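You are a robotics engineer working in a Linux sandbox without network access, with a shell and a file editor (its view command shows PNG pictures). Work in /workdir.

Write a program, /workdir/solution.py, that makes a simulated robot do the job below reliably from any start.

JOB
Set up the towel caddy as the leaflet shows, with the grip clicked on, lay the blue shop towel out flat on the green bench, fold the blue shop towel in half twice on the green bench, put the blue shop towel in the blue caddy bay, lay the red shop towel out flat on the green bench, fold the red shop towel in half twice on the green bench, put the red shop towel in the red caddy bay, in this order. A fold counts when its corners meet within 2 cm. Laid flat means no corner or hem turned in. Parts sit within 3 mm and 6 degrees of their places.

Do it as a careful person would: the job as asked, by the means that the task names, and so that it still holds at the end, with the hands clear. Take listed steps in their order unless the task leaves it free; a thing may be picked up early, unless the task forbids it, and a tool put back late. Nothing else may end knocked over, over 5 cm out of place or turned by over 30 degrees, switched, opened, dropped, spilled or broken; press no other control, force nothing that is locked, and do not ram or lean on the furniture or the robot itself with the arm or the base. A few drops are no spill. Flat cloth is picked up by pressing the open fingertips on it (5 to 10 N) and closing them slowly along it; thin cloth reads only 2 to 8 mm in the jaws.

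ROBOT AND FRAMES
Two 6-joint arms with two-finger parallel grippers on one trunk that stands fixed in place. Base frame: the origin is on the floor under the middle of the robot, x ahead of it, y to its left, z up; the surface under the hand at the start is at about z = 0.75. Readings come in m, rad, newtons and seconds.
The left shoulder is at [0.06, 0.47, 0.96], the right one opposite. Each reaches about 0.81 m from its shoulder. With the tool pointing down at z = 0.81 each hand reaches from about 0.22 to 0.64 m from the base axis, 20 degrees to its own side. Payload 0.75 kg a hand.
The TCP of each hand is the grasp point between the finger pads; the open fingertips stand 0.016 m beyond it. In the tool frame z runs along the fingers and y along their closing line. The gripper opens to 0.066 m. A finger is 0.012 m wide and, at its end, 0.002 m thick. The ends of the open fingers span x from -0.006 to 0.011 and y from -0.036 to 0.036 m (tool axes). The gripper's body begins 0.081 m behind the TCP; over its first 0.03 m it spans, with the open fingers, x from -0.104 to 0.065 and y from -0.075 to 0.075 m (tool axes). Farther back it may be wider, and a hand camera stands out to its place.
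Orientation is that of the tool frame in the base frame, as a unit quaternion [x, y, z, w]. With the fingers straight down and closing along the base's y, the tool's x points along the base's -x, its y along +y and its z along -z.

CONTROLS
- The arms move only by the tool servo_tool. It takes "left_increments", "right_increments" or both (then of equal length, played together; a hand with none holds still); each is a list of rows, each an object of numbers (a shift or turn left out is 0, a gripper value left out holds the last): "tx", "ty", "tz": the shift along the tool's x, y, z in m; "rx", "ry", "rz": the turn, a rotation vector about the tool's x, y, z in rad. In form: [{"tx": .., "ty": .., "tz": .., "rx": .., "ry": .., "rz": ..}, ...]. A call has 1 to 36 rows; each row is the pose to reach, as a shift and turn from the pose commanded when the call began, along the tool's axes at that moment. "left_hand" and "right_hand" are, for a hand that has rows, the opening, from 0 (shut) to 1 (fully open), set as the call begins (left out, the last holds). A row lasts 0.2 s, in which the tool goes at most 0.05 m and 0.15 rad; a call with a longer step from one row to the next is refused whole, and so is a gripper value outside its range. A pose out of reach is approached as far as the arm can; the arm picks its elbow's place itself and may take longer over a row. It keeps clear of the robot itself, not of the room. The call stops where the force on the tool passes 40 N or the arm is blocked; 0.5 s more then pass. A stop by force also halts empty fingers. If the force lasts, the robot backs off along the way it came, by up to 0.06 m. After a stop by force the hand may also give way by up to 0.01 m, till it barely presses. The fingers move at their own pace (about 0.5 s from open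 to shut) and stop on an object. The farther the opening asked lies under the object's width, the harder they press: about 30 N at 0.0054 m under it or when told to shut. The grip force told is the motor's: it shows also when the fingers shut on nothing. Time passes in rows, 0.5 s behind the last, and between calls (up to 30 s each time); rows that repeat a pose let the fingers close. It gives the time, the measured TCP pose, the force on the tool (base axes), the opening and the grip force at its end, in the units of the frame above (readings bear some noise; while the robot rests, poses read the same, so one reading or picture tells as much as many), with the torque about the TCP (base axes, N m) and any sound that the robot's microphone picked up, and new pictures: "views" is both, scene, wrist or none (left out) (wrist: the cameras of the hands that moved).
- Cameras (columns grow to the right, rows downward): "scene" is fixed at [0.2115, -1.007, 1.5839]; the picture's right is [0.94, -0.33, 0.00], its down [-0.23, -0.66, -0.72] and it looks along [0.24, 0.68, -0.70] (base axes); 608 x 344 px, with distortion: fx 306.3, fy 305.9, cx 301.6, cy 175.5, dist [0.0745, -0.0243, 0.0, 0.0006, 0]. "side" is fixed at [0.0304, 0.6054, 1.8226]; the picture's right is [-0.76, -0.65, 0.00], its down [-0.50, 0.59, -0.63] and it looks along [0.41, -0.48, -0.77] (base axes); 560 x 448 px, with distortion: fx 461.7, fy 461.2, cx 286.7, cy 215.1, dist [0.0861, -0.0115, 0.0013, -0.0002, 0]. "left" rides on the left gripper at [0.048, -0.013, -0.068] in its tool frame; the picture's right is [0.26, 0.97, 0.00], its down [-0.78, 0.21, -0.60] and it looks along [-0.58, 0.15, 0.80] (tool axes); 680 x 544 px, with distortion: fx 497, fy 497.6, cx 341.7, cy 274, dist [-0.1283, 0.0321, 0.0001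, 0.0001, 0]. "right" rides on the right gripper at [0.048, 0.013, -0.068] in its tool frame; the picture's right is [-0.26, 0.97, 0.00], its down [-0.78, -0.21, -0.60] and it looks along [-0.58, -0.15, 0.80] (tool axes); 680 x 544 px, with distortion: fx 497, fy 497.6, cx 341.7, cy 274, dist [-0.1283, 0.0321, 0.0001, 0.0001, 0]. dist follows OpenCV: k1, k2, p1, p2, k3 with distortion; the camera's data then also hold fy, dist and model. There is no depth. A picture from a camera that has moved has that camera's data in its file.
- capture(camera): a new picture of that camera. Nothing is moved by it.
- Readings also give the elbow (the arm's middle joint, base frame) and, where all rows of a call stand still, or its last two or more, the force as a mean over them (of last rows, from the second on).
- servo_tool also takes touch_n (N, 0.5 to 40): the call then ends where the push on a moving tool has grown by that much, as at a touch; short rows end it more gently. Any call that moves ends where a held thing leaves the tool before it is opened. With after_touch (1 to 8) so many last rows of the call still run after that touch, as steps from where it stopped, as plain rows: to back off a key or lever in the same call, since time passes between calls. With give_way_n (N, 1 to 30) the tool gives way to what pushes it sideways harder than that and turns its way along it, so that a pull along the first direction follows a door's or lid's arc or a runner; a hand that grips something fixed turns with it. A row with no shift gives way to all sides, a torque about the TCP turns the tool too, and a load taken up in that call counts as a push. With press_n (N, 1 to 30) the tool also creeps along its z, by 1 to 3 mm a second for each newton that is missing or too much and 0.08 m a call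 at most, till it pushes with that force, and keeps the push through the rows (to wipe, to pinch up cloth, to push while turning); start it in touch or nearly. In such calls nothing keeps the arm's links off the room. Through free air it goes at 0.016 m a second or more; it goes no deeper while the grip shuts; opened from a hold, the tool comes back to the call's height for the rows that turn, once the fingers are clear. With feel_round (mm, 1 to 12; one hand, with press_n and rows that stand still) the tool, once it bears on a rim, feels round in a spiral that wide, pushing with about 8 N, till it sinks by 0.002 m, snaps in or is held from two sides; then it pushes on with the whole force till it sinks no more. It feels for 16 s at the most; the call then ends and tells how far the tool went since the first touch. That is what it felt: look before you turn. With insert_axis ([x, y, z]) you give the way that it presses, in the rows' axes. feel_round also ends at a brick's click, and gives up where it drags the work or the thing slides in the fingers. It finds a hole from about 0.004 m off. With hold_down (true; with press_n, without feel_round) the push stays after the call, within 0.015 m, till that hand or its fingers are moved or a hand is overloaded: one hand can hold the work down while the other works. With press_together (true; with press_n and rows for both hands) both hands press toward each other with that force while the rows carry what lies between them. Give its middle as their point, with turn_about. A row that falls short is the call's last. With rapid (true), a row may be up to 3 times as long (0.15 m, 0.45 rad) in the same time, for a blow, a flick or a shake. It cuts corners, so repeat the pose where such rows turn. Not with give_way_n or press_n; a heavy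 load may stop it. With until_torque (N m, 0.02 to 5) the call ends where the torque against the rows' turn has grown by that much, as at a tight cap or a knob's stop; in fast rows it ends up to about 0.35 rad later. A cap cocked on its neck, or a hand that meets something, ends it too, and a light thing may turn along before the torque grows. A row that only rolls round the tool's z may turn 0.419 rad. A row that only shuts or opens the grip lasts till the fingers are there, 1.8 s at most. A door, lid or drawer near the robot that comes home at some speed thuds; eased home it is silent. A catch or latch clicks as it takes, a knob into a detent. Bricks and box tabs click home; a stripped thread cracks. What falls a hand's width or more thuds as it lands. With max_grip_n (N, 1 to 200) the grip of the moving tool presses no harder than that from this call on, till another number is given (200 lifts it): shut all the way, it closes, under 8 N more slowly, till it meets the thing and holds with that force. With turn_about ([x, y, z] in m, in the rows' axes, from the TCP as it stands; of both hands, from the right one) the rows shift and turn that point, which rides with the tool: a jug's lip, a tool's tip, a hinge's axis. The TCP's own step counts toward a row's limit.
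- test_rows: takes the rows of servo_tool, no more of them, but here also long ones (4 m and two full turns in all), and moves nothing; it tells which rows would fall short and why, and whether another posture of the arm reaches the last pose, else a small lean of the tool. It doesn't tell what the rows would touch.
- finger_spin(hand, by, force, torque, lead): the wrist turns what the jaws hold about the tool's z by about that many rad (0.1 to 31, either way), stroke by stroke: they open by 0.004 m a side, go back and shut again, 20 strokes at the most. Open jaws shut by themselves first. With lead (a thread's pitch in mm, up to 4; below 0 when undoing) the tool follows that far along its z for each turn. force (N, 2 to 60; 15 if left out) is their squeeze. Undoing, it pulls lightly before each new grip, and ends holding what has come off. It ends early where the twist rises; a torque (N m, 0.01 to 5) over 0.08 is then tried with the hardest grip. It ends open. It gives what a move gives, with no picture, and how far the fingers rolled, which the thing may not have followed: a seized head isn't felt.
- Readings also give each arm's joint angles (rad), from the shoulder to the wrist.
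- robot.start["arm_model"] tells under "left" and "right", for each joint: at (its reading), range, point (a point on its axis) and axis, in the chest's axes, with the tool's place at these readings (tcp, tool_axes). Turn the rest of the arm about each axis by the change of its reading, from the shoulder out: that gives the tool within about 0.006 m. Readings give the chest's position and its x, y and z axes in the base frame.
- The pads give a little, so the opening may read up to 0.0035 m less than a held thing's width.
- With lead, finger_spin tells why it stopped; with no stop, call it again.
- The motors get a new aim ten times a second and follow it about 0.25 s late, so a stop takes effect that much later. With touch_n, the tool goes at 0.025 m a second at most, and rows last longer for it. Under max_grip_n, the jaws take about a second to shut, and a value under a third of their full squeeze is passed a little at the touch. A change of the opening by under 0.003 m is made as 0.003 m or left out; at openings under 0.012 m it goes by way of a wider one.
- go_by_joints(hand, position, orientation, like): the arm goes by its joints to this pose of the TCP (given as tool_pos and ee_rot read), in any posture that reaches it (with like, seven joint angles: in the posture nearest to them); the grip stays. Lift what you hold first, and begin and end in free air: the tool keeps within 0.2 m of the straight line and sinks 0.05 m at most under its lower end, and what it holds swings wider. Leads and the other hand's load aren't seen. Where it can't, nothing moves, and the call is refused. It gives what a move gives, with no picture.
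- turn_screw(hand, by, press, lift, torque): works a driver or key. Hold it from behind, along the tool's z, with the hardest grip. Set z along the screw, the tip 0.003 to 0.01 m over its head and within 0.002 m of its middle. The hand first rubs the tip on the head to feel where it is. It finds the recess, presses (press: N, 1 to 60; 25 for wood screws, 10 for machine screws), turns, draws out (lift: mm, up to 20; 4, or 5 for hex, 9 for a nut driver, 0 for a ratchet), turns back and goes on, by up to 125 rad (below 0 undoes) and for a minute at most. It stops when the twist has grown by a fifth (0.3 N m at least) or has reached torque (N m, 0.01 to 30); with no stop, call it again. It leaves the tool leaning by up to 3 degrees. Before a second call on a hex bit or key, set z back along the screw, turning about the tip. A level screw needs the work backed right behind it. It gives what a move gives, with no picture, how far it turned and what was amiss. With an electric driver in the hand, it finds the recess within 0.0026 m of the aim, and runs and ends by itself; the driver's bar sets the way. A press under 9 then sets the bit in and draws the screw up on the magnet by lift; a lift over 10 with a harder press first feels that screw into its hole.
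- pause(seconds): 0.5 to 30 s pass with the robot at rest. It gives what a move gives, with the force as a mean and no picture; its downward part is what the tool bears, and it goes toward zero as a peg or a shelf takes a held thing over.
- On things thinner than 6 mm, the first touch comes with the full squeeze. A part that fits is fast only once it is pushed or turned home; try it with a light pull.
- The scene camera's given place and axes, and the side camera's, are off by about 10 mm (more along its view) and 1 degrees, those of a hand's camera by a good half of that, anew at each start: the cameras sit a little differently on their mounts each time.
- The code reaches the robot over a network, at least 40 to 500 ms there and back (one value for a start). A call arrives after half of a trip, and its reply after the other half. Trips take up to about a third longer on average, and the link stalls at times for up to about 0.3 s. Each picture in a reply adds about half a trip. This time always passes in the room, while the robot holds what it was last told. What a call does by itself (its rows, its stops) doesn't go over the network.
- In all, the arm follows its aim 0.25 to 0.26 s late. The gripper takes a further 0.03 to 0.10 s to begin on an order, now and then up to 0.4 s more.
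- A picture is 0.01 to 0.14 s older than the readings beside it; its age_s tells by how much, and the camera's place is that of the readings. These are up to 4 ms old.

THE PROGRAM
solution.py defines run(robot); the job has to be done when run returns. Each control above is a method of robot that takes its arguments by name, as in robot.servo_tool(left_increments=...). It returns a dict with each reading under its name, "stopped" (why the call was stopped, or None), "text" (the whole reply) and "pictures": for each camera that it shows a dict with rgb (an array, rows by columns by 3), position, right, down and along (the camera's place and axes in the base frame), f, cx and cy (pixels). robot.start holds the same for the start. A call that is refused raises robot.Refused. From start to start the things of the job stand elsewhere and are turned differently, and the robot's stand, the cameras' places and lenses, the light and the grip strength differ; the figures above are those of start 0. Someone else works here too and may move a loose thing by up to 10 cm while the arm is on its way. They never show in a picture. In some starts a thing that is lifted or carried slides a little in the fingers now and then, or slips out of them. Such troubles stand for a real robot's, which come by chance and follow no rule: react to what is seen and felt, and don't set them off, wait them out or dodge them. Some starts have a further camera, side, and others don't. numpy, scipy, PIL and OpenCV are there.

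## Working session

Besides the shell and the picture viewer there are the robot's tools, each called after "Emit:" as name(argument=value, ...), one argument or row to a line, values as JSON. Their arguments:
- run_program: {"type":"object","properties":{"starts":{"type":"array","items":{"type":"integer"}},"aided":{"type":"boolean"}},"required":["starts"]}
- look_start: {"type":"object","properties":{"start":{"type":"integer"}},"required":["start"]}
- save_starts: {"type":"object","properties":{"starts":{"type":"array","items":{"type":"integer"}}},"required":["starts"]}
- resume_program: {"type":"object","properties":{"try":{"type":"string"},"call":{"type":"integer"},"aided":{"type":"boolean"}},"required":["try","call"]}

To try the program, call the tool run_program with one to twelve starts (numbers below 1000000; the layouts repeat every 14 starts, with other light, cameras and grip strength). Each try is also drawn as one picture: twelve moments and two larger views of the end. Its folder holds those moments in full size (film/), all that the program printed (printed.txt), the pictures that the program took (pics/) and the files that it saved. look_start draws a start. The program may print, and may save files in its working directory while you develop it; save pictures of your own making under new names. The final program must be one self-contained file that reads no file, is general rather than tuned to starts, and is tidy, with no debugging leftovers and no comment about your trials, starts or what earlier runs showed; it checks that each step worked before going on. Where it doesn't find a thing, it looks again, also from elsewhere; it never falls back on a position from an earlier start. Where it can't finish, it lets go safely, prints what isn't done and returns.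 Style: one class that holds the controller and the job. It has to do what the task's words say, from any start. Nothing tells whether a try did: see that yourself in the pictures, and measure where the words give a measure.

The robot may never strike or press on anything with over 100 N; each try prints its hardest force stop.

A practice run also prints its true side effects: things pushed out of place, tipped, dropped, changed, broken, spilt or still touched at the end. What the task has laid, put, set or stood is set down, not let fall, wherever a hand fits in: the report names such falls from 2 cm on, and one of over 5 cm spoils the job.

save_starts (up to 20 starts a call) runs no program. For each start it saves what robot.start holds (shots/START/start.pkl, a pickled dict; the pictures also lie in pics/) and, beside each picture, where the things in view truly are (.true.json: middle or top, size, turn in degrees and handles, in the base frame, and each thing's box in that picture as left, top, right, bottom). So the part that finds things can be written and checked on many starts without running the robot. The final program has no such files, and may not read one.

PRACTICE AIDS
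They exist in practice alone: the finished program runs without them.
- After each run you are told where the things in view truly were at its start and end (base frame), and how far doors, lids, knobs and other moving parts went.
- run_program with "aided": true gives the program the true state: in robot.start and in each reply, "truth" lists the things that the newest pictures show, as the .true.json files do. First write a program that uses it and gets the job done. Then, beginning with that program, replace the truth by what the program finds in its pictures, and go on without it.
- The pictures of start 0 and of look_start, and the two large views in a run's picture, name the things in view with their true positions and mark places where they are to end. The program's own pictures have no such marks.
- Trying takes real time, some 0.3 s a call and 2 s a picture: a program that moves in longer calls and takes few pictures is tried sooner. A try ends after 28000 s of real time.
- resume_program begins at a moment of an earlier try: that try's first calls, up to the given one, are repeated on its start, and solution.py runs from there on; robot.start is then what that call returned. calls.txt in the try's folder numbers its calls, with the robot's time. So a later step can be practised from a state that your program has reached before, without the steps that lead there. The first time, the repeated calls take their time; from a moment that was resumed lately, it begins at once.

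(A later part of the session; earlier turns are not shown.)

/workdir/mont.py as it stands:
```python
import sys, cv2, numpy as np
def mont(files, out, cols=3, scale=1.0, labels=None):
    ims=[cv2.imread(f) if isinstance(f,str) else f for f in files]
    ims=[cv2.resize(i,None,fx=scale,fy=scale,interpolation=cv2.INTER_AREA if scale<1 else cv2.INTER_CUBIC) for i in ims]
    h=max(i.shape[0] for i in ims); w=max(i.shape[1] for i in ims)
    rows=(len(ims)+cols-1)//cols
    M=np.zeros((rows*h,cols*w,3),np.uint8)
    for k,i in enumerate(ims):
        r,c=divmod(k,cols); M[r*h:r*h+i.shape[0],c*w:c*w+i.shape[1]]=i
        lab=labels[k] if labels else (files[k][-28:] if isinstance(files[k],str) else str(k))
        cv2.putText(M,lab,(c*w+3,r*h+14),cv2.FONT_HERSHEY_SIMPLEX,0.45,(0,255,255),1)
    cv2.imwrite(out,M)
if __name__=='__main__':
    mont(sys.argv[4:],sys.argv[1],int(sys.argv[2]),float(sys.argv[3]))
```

View /workdir/v/a.png

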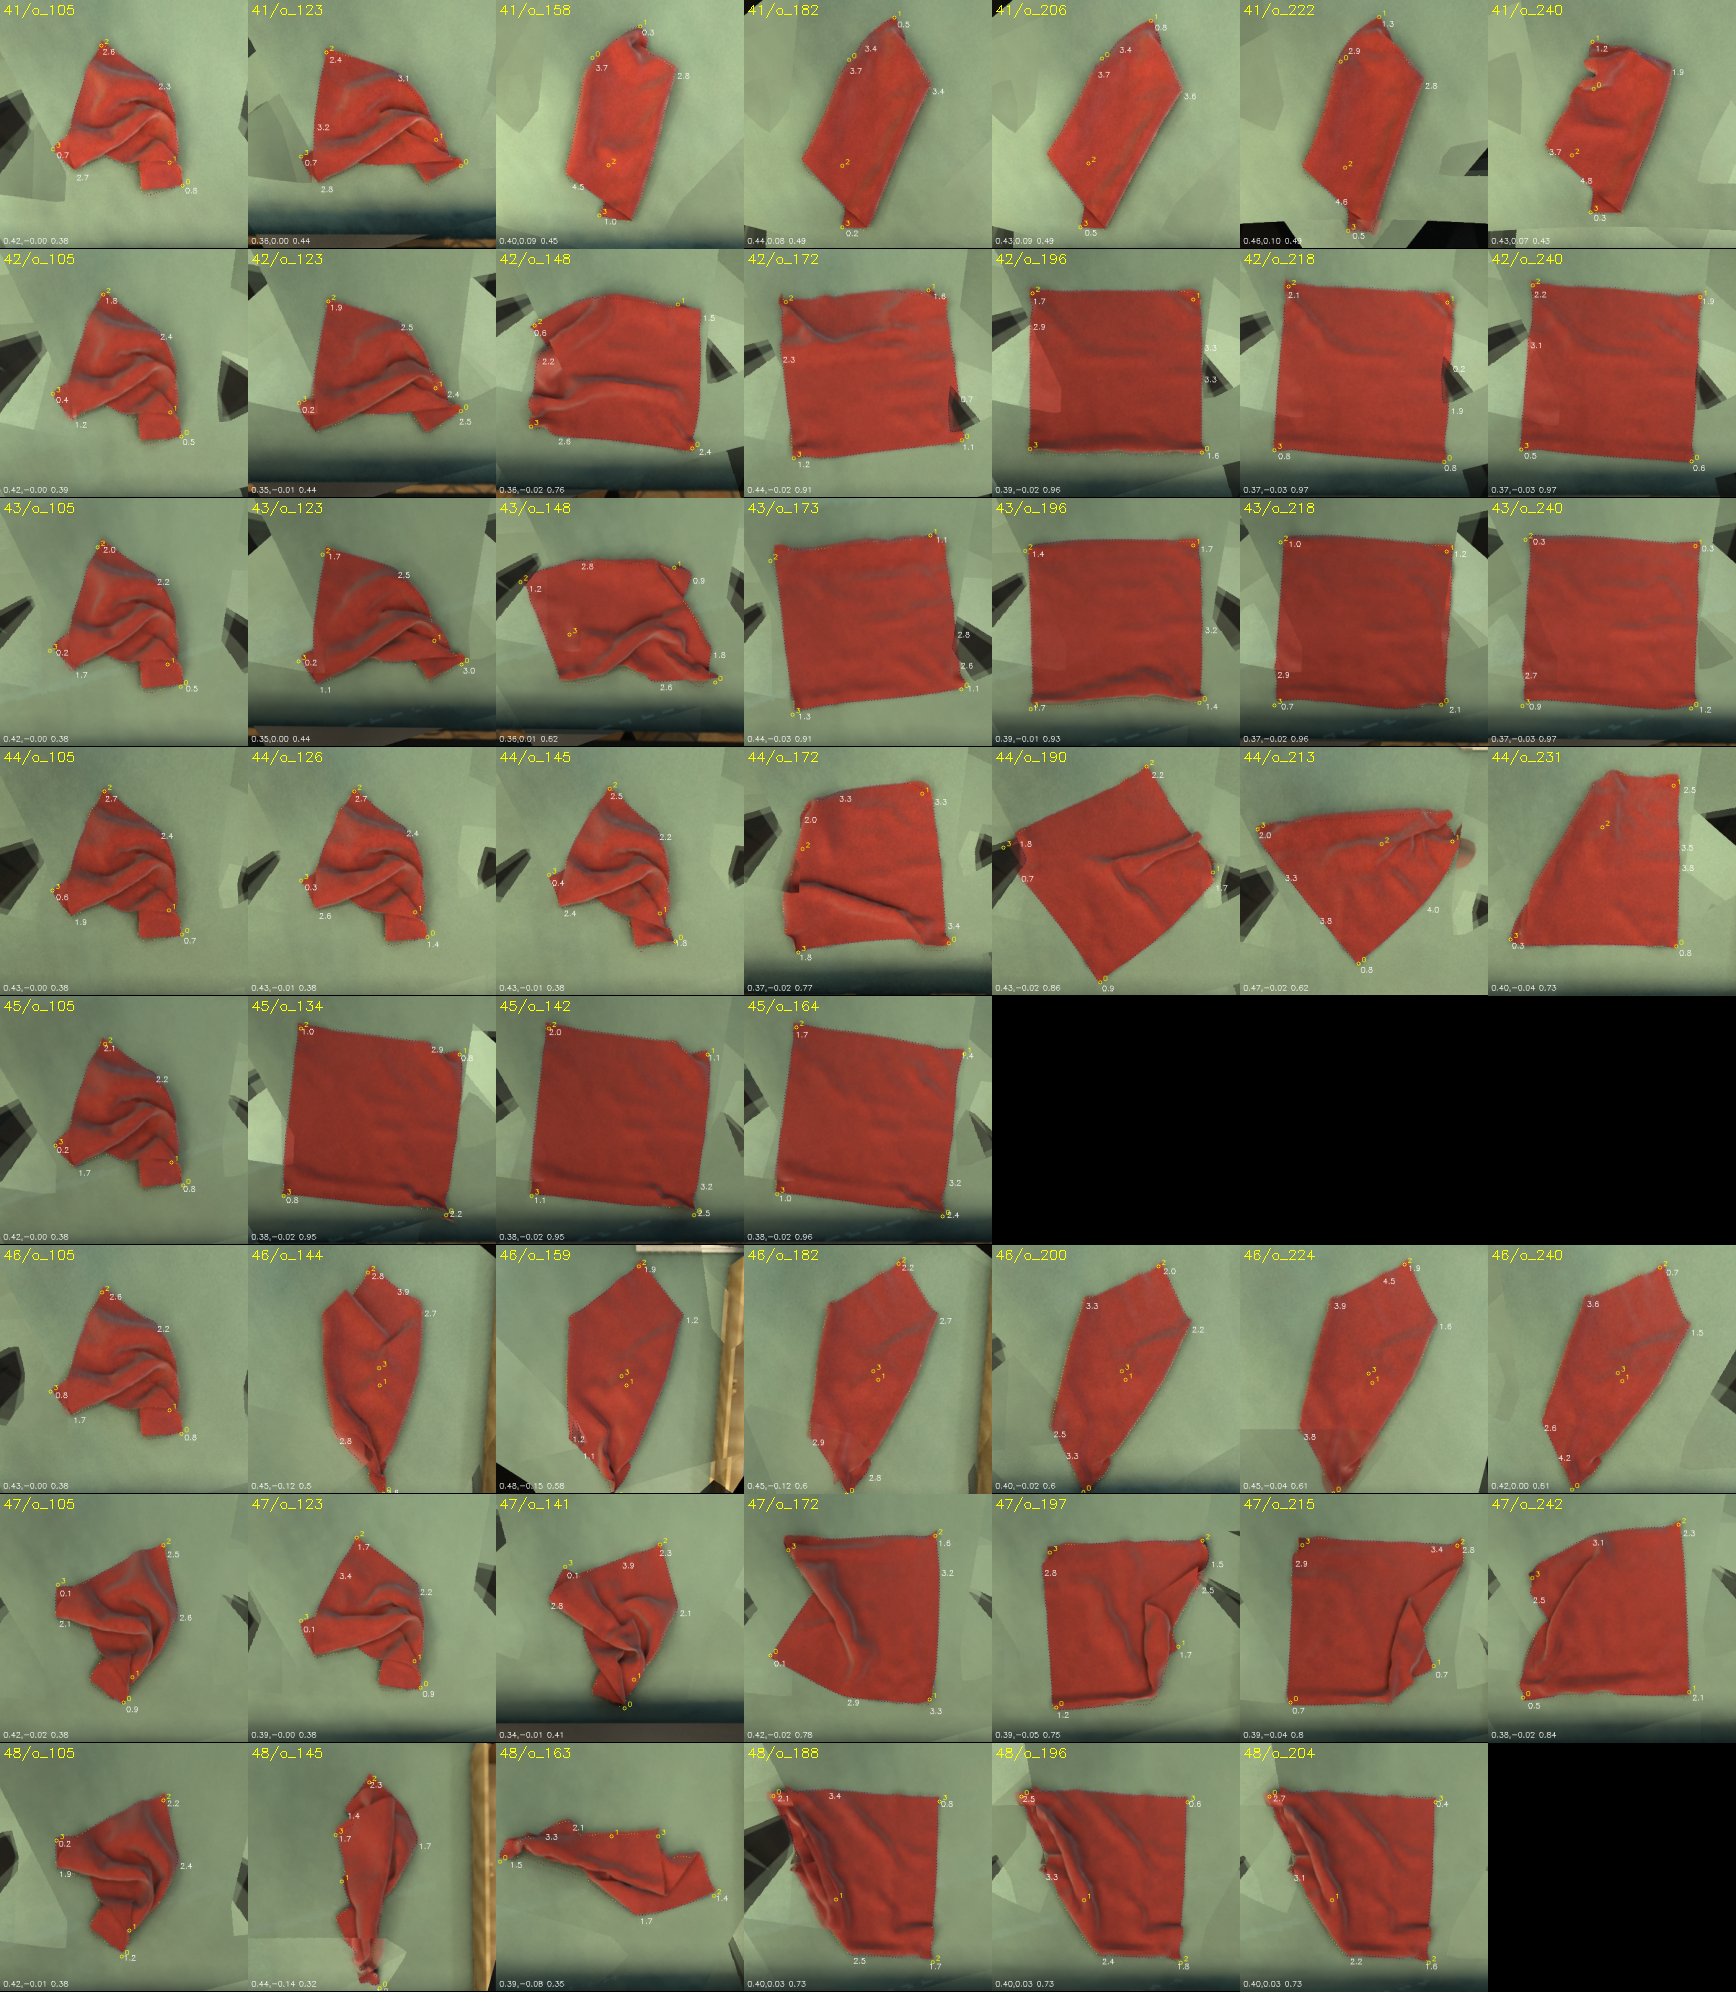

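```bash
cd /workdir && for k in 41 44 45 46 48; do echo == $k; grep -E "pinched|taut|hanging|TROUBLE|TEXT|stretched|MISS [a-z]" runs/055_start$k/log.txt | awk -F'[][ ]' '$2>104 && $2<175' | cut -c1-170 | awk '/taut/{printf "%s/%s ",$4,$5;next}{print}'; done
```

```text
== 41
[123 238s] stretched 6 [0.655, 4.2] [[290.1, 111.4, 750.0], [286.5, -139.7, 750.0]]
[131] TEXT ['stopped in row 1 (right hand): the force on the tool passed its limit at 40 N (the readings are from after the stop); the commanded pose is now the measured 
[131 251s] pinched [[[0.988, 0.425, 1.8], 0.0031, 0.2], [[0.514, -0.619, 1.2], 0.0197, 0.2]]
120.3/121.2 126.0/126.7 [137 261s] hanging 126.0 [0.0016, 0.0197]
== 44
[113] TEXT ['stopped in row 1 (right hand): the force on the tool passed its limit at 40 N (the readings are from after the stop); the commanded pose is now the measured 
[113 191s] pinched [[[0.462, 0.702, 1.7], 0.0, 0.25], [[0.00981, -1.3, 1.2], 0.0016, 0.25]]
[134 223s] pinched [[[0.29, 1.1, 1.2], 0.0, 0.3], [[2.1, -1.8, 1.5], 0.0019, 0.3]]
[153 257s] pinched [[[1.0, 1.3, 0.583], 0.0029, 0.25], [[-0.89, 0.163, 2.2], 0.0019, 0.3]]
104.9/105.0 110.9/110.6 116.9/115.3 122.9/118.5 [159 266s] hanging 121.5 [0.0026, 0.0016]
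== 45
[113 189s] pinched [[[-0.0767, 1.6, -1.3], 0.0019, 0.3], [[2.0, -2.0, 0.316], 0.0019, 0.3]]
101.9/102.7 107.9/109.0 113.9/114.9 119.9/119.8 125.9/123.1 126.0/123.4 [121 200s] hanging 126.0 [0.0015, 0.0018]
== 46
[113 195s] pinched [[[-0.889, 0.0646, -0.384], 0.0069, 0.25], [[1.3, -2.3, 0.344], 0.0018, 0.25]]
[114] TEXT ['stopped in row 5 (left hand): the held thing left the tool; the commanded pose is now the measured one']
[114 197s] MISS stopped in row 5 (left hand): the held thing left the tool; the commanded pose is now the measured one {'left': [-59.0, 7.0, -121.0], 'right': [-108.0, 20
104.2/105.2 110.2/110.3 116.2/116.5 122.2/122.0 126.0/125.7 [123 208s] hanging 126.0 [0.0, 0.0018]
== 48
[113 180s] pinched [[[0.0684, 0.36, -1.3], 0.007, 0.25], [[3.8, -2.4, 0.483], 0.0019, 0.3]]
[114] TEXT ['stopped in row 6 (left hand): the held thing left the tool; the commanded pose is now the measured one']
[114 182s] MISS stopped in row 6 (left hand): the held thing left the tool; the commanded pose is now the measured one {'left': [-9.0, 3.0, -138.0], 'right': [-160.0, 90.
99.1/100.0 105.1/106.1 111.1/112.2 117.1/118.2 123.1/123.7 126.0/126.6 [124 194s] hanging 126.0 [0.0, 0.0019]
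[171 272s] pinched [[[4.2, 0.676, 0.72], 0.0044, 0.45], [[5.5, 1.0, 2.2], 0.0019, 0.6]]
58.7/55.7 64.7/57.4 
```

```bash
cd /workdir && python3 - <<'E'
import glob,os,re
from mont import mont
import numpy as np
fs=[];L=[]
for k in range(49,53):
    a=sorted(glob.glob(f'runs/055_start{k}/o_*'))[1:8]
    fs+=a+[np.zeros((400,400,3),np.uint8)]*(7-len(a)); L+=[f[14:-4] for f in a]+['']*(7-len(a))
mont(fs,'v/a.png',7,0.62,L)
E
for k in 49 50 51 52; do echo == $k; grep -E "pinched|taut|hanging|TROUBLE|TEXT|stretched|MISS [a-z]|slide" runs/055_start$k/log.txt | awk -F'[][ ]' '$2>48 && $2<140' | cut -c1-150 | awk '/taut/{printf "%s/%s ",$4,$5;next}{print}'; done
```

```text
== 49
[53 112s] slide left 13 40.1 0.0 0.00203
[71] TEXT ['stopped in row 1 (right hand): the force on the tool passed its limit at 40 N (the readings are from after the stop); the commanded pose i
[71 150s] pinched [[[1.6, -0.127, 1.7], 0.0018, 0.55], [[1.7, -4.3, 0.641], 0.0018, 0.3]]
82.1/82.2 88.1/88.5 94.1/94.5 100.1/100.6 106.1/106.2 112.1/112.3 118.1/118.5 124.1/123.8 126.0/125.6 [84 170s] hanging 126.0 [0.0018, 0.002]
== 50
[53 89s] slide left 13 40.1 0.0 0.00261
[71] TEXT ['stopped in row 1 (right hand): the force on the tool passed its limit at 40 N (the readings are from after the stop); the commanded pose i
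[71 118s] pinched [[[0.368, 0.224, 0.67], 0.0017, 0.4], [[3.1, -3.0, 1.0], 0.0216, 0.45]]
[92 147s] pinched [[[-0.722, -1.5, 0.158], 0.0022, 0.4], [[0.29, -3.6, 0.371], 0.0017, 0.4]]
85.0/85.3 91.0/91.1 97.0/97.3 103.0/103.0 109.0/108.9 115.0/115.0 121.0/120.7 126.0/124.7 [102 159s] hanging 126.0 [0.0022, 0.0017]
== 51
[53 91s] slide left 13 0.0 0.0 0.00207
[71 126s] pinched [[[-2.9, 0.14, -1.8], 0.0022, 0.2], [[2.5, -1.6, 2.0], 0.0022, 0.2]]
124.5/124.4 126.0/125.4 [75 132s] hanging 126.0 [0.002, 0.002]
[113 194s] slide right 13 -53.5 0.0 0.000949
[130 223s] pinched [[[1.6, 2.1, -1.1], 0.0064, 0.2], [[-1.7, 0.701, 1.7], 0.0022, 0.2]]
125.2/126.3 126.0/126.1 [134 229s] hanging 126.0 [0.0018, 0.002]
== 52
[121 200s] slide left 13 0.0 0.0 0.00285
```

View /workdir/v/a.png

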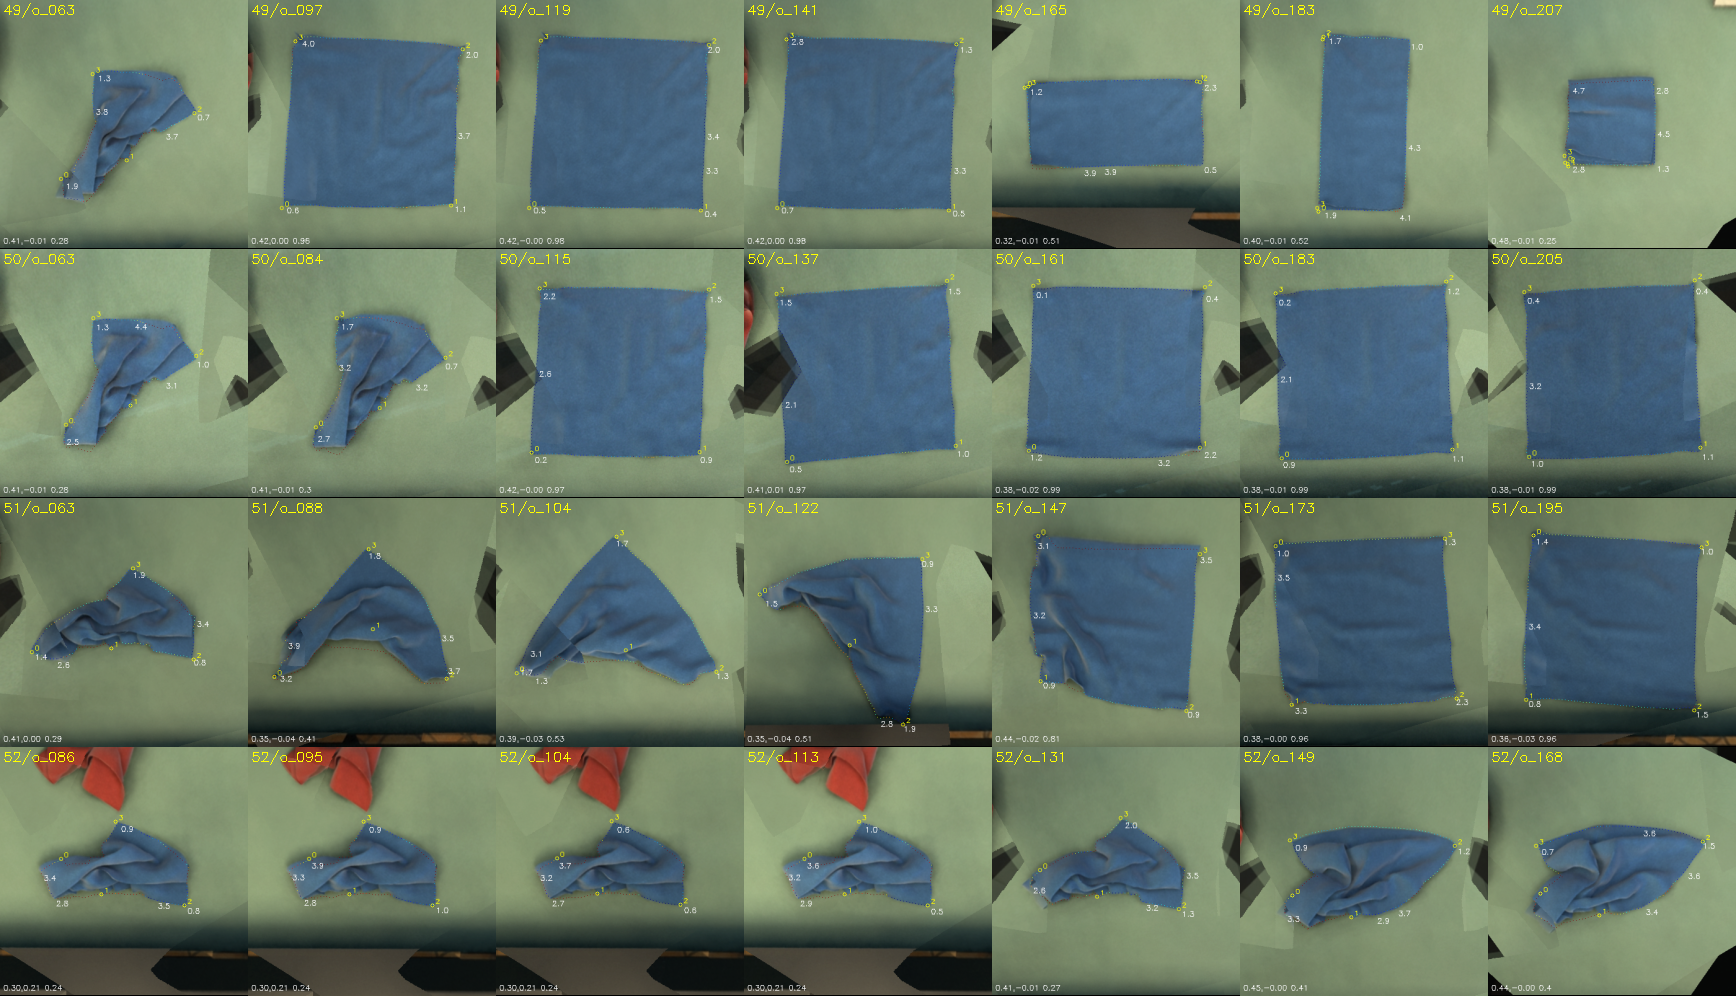

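```bash
cd /workdir && wc -l src/*.py
```

```text
  187 src/p0_head.py
   77 src/p1_init.py
  184 src/p2_motion.py
  199 src/p3_vision.py
  115 src/p4_calib.py
  306 src/p5_caddy.py
  121 src/p6_towel_vision.py
  480 src/p7_towel.py
 1669 total
```

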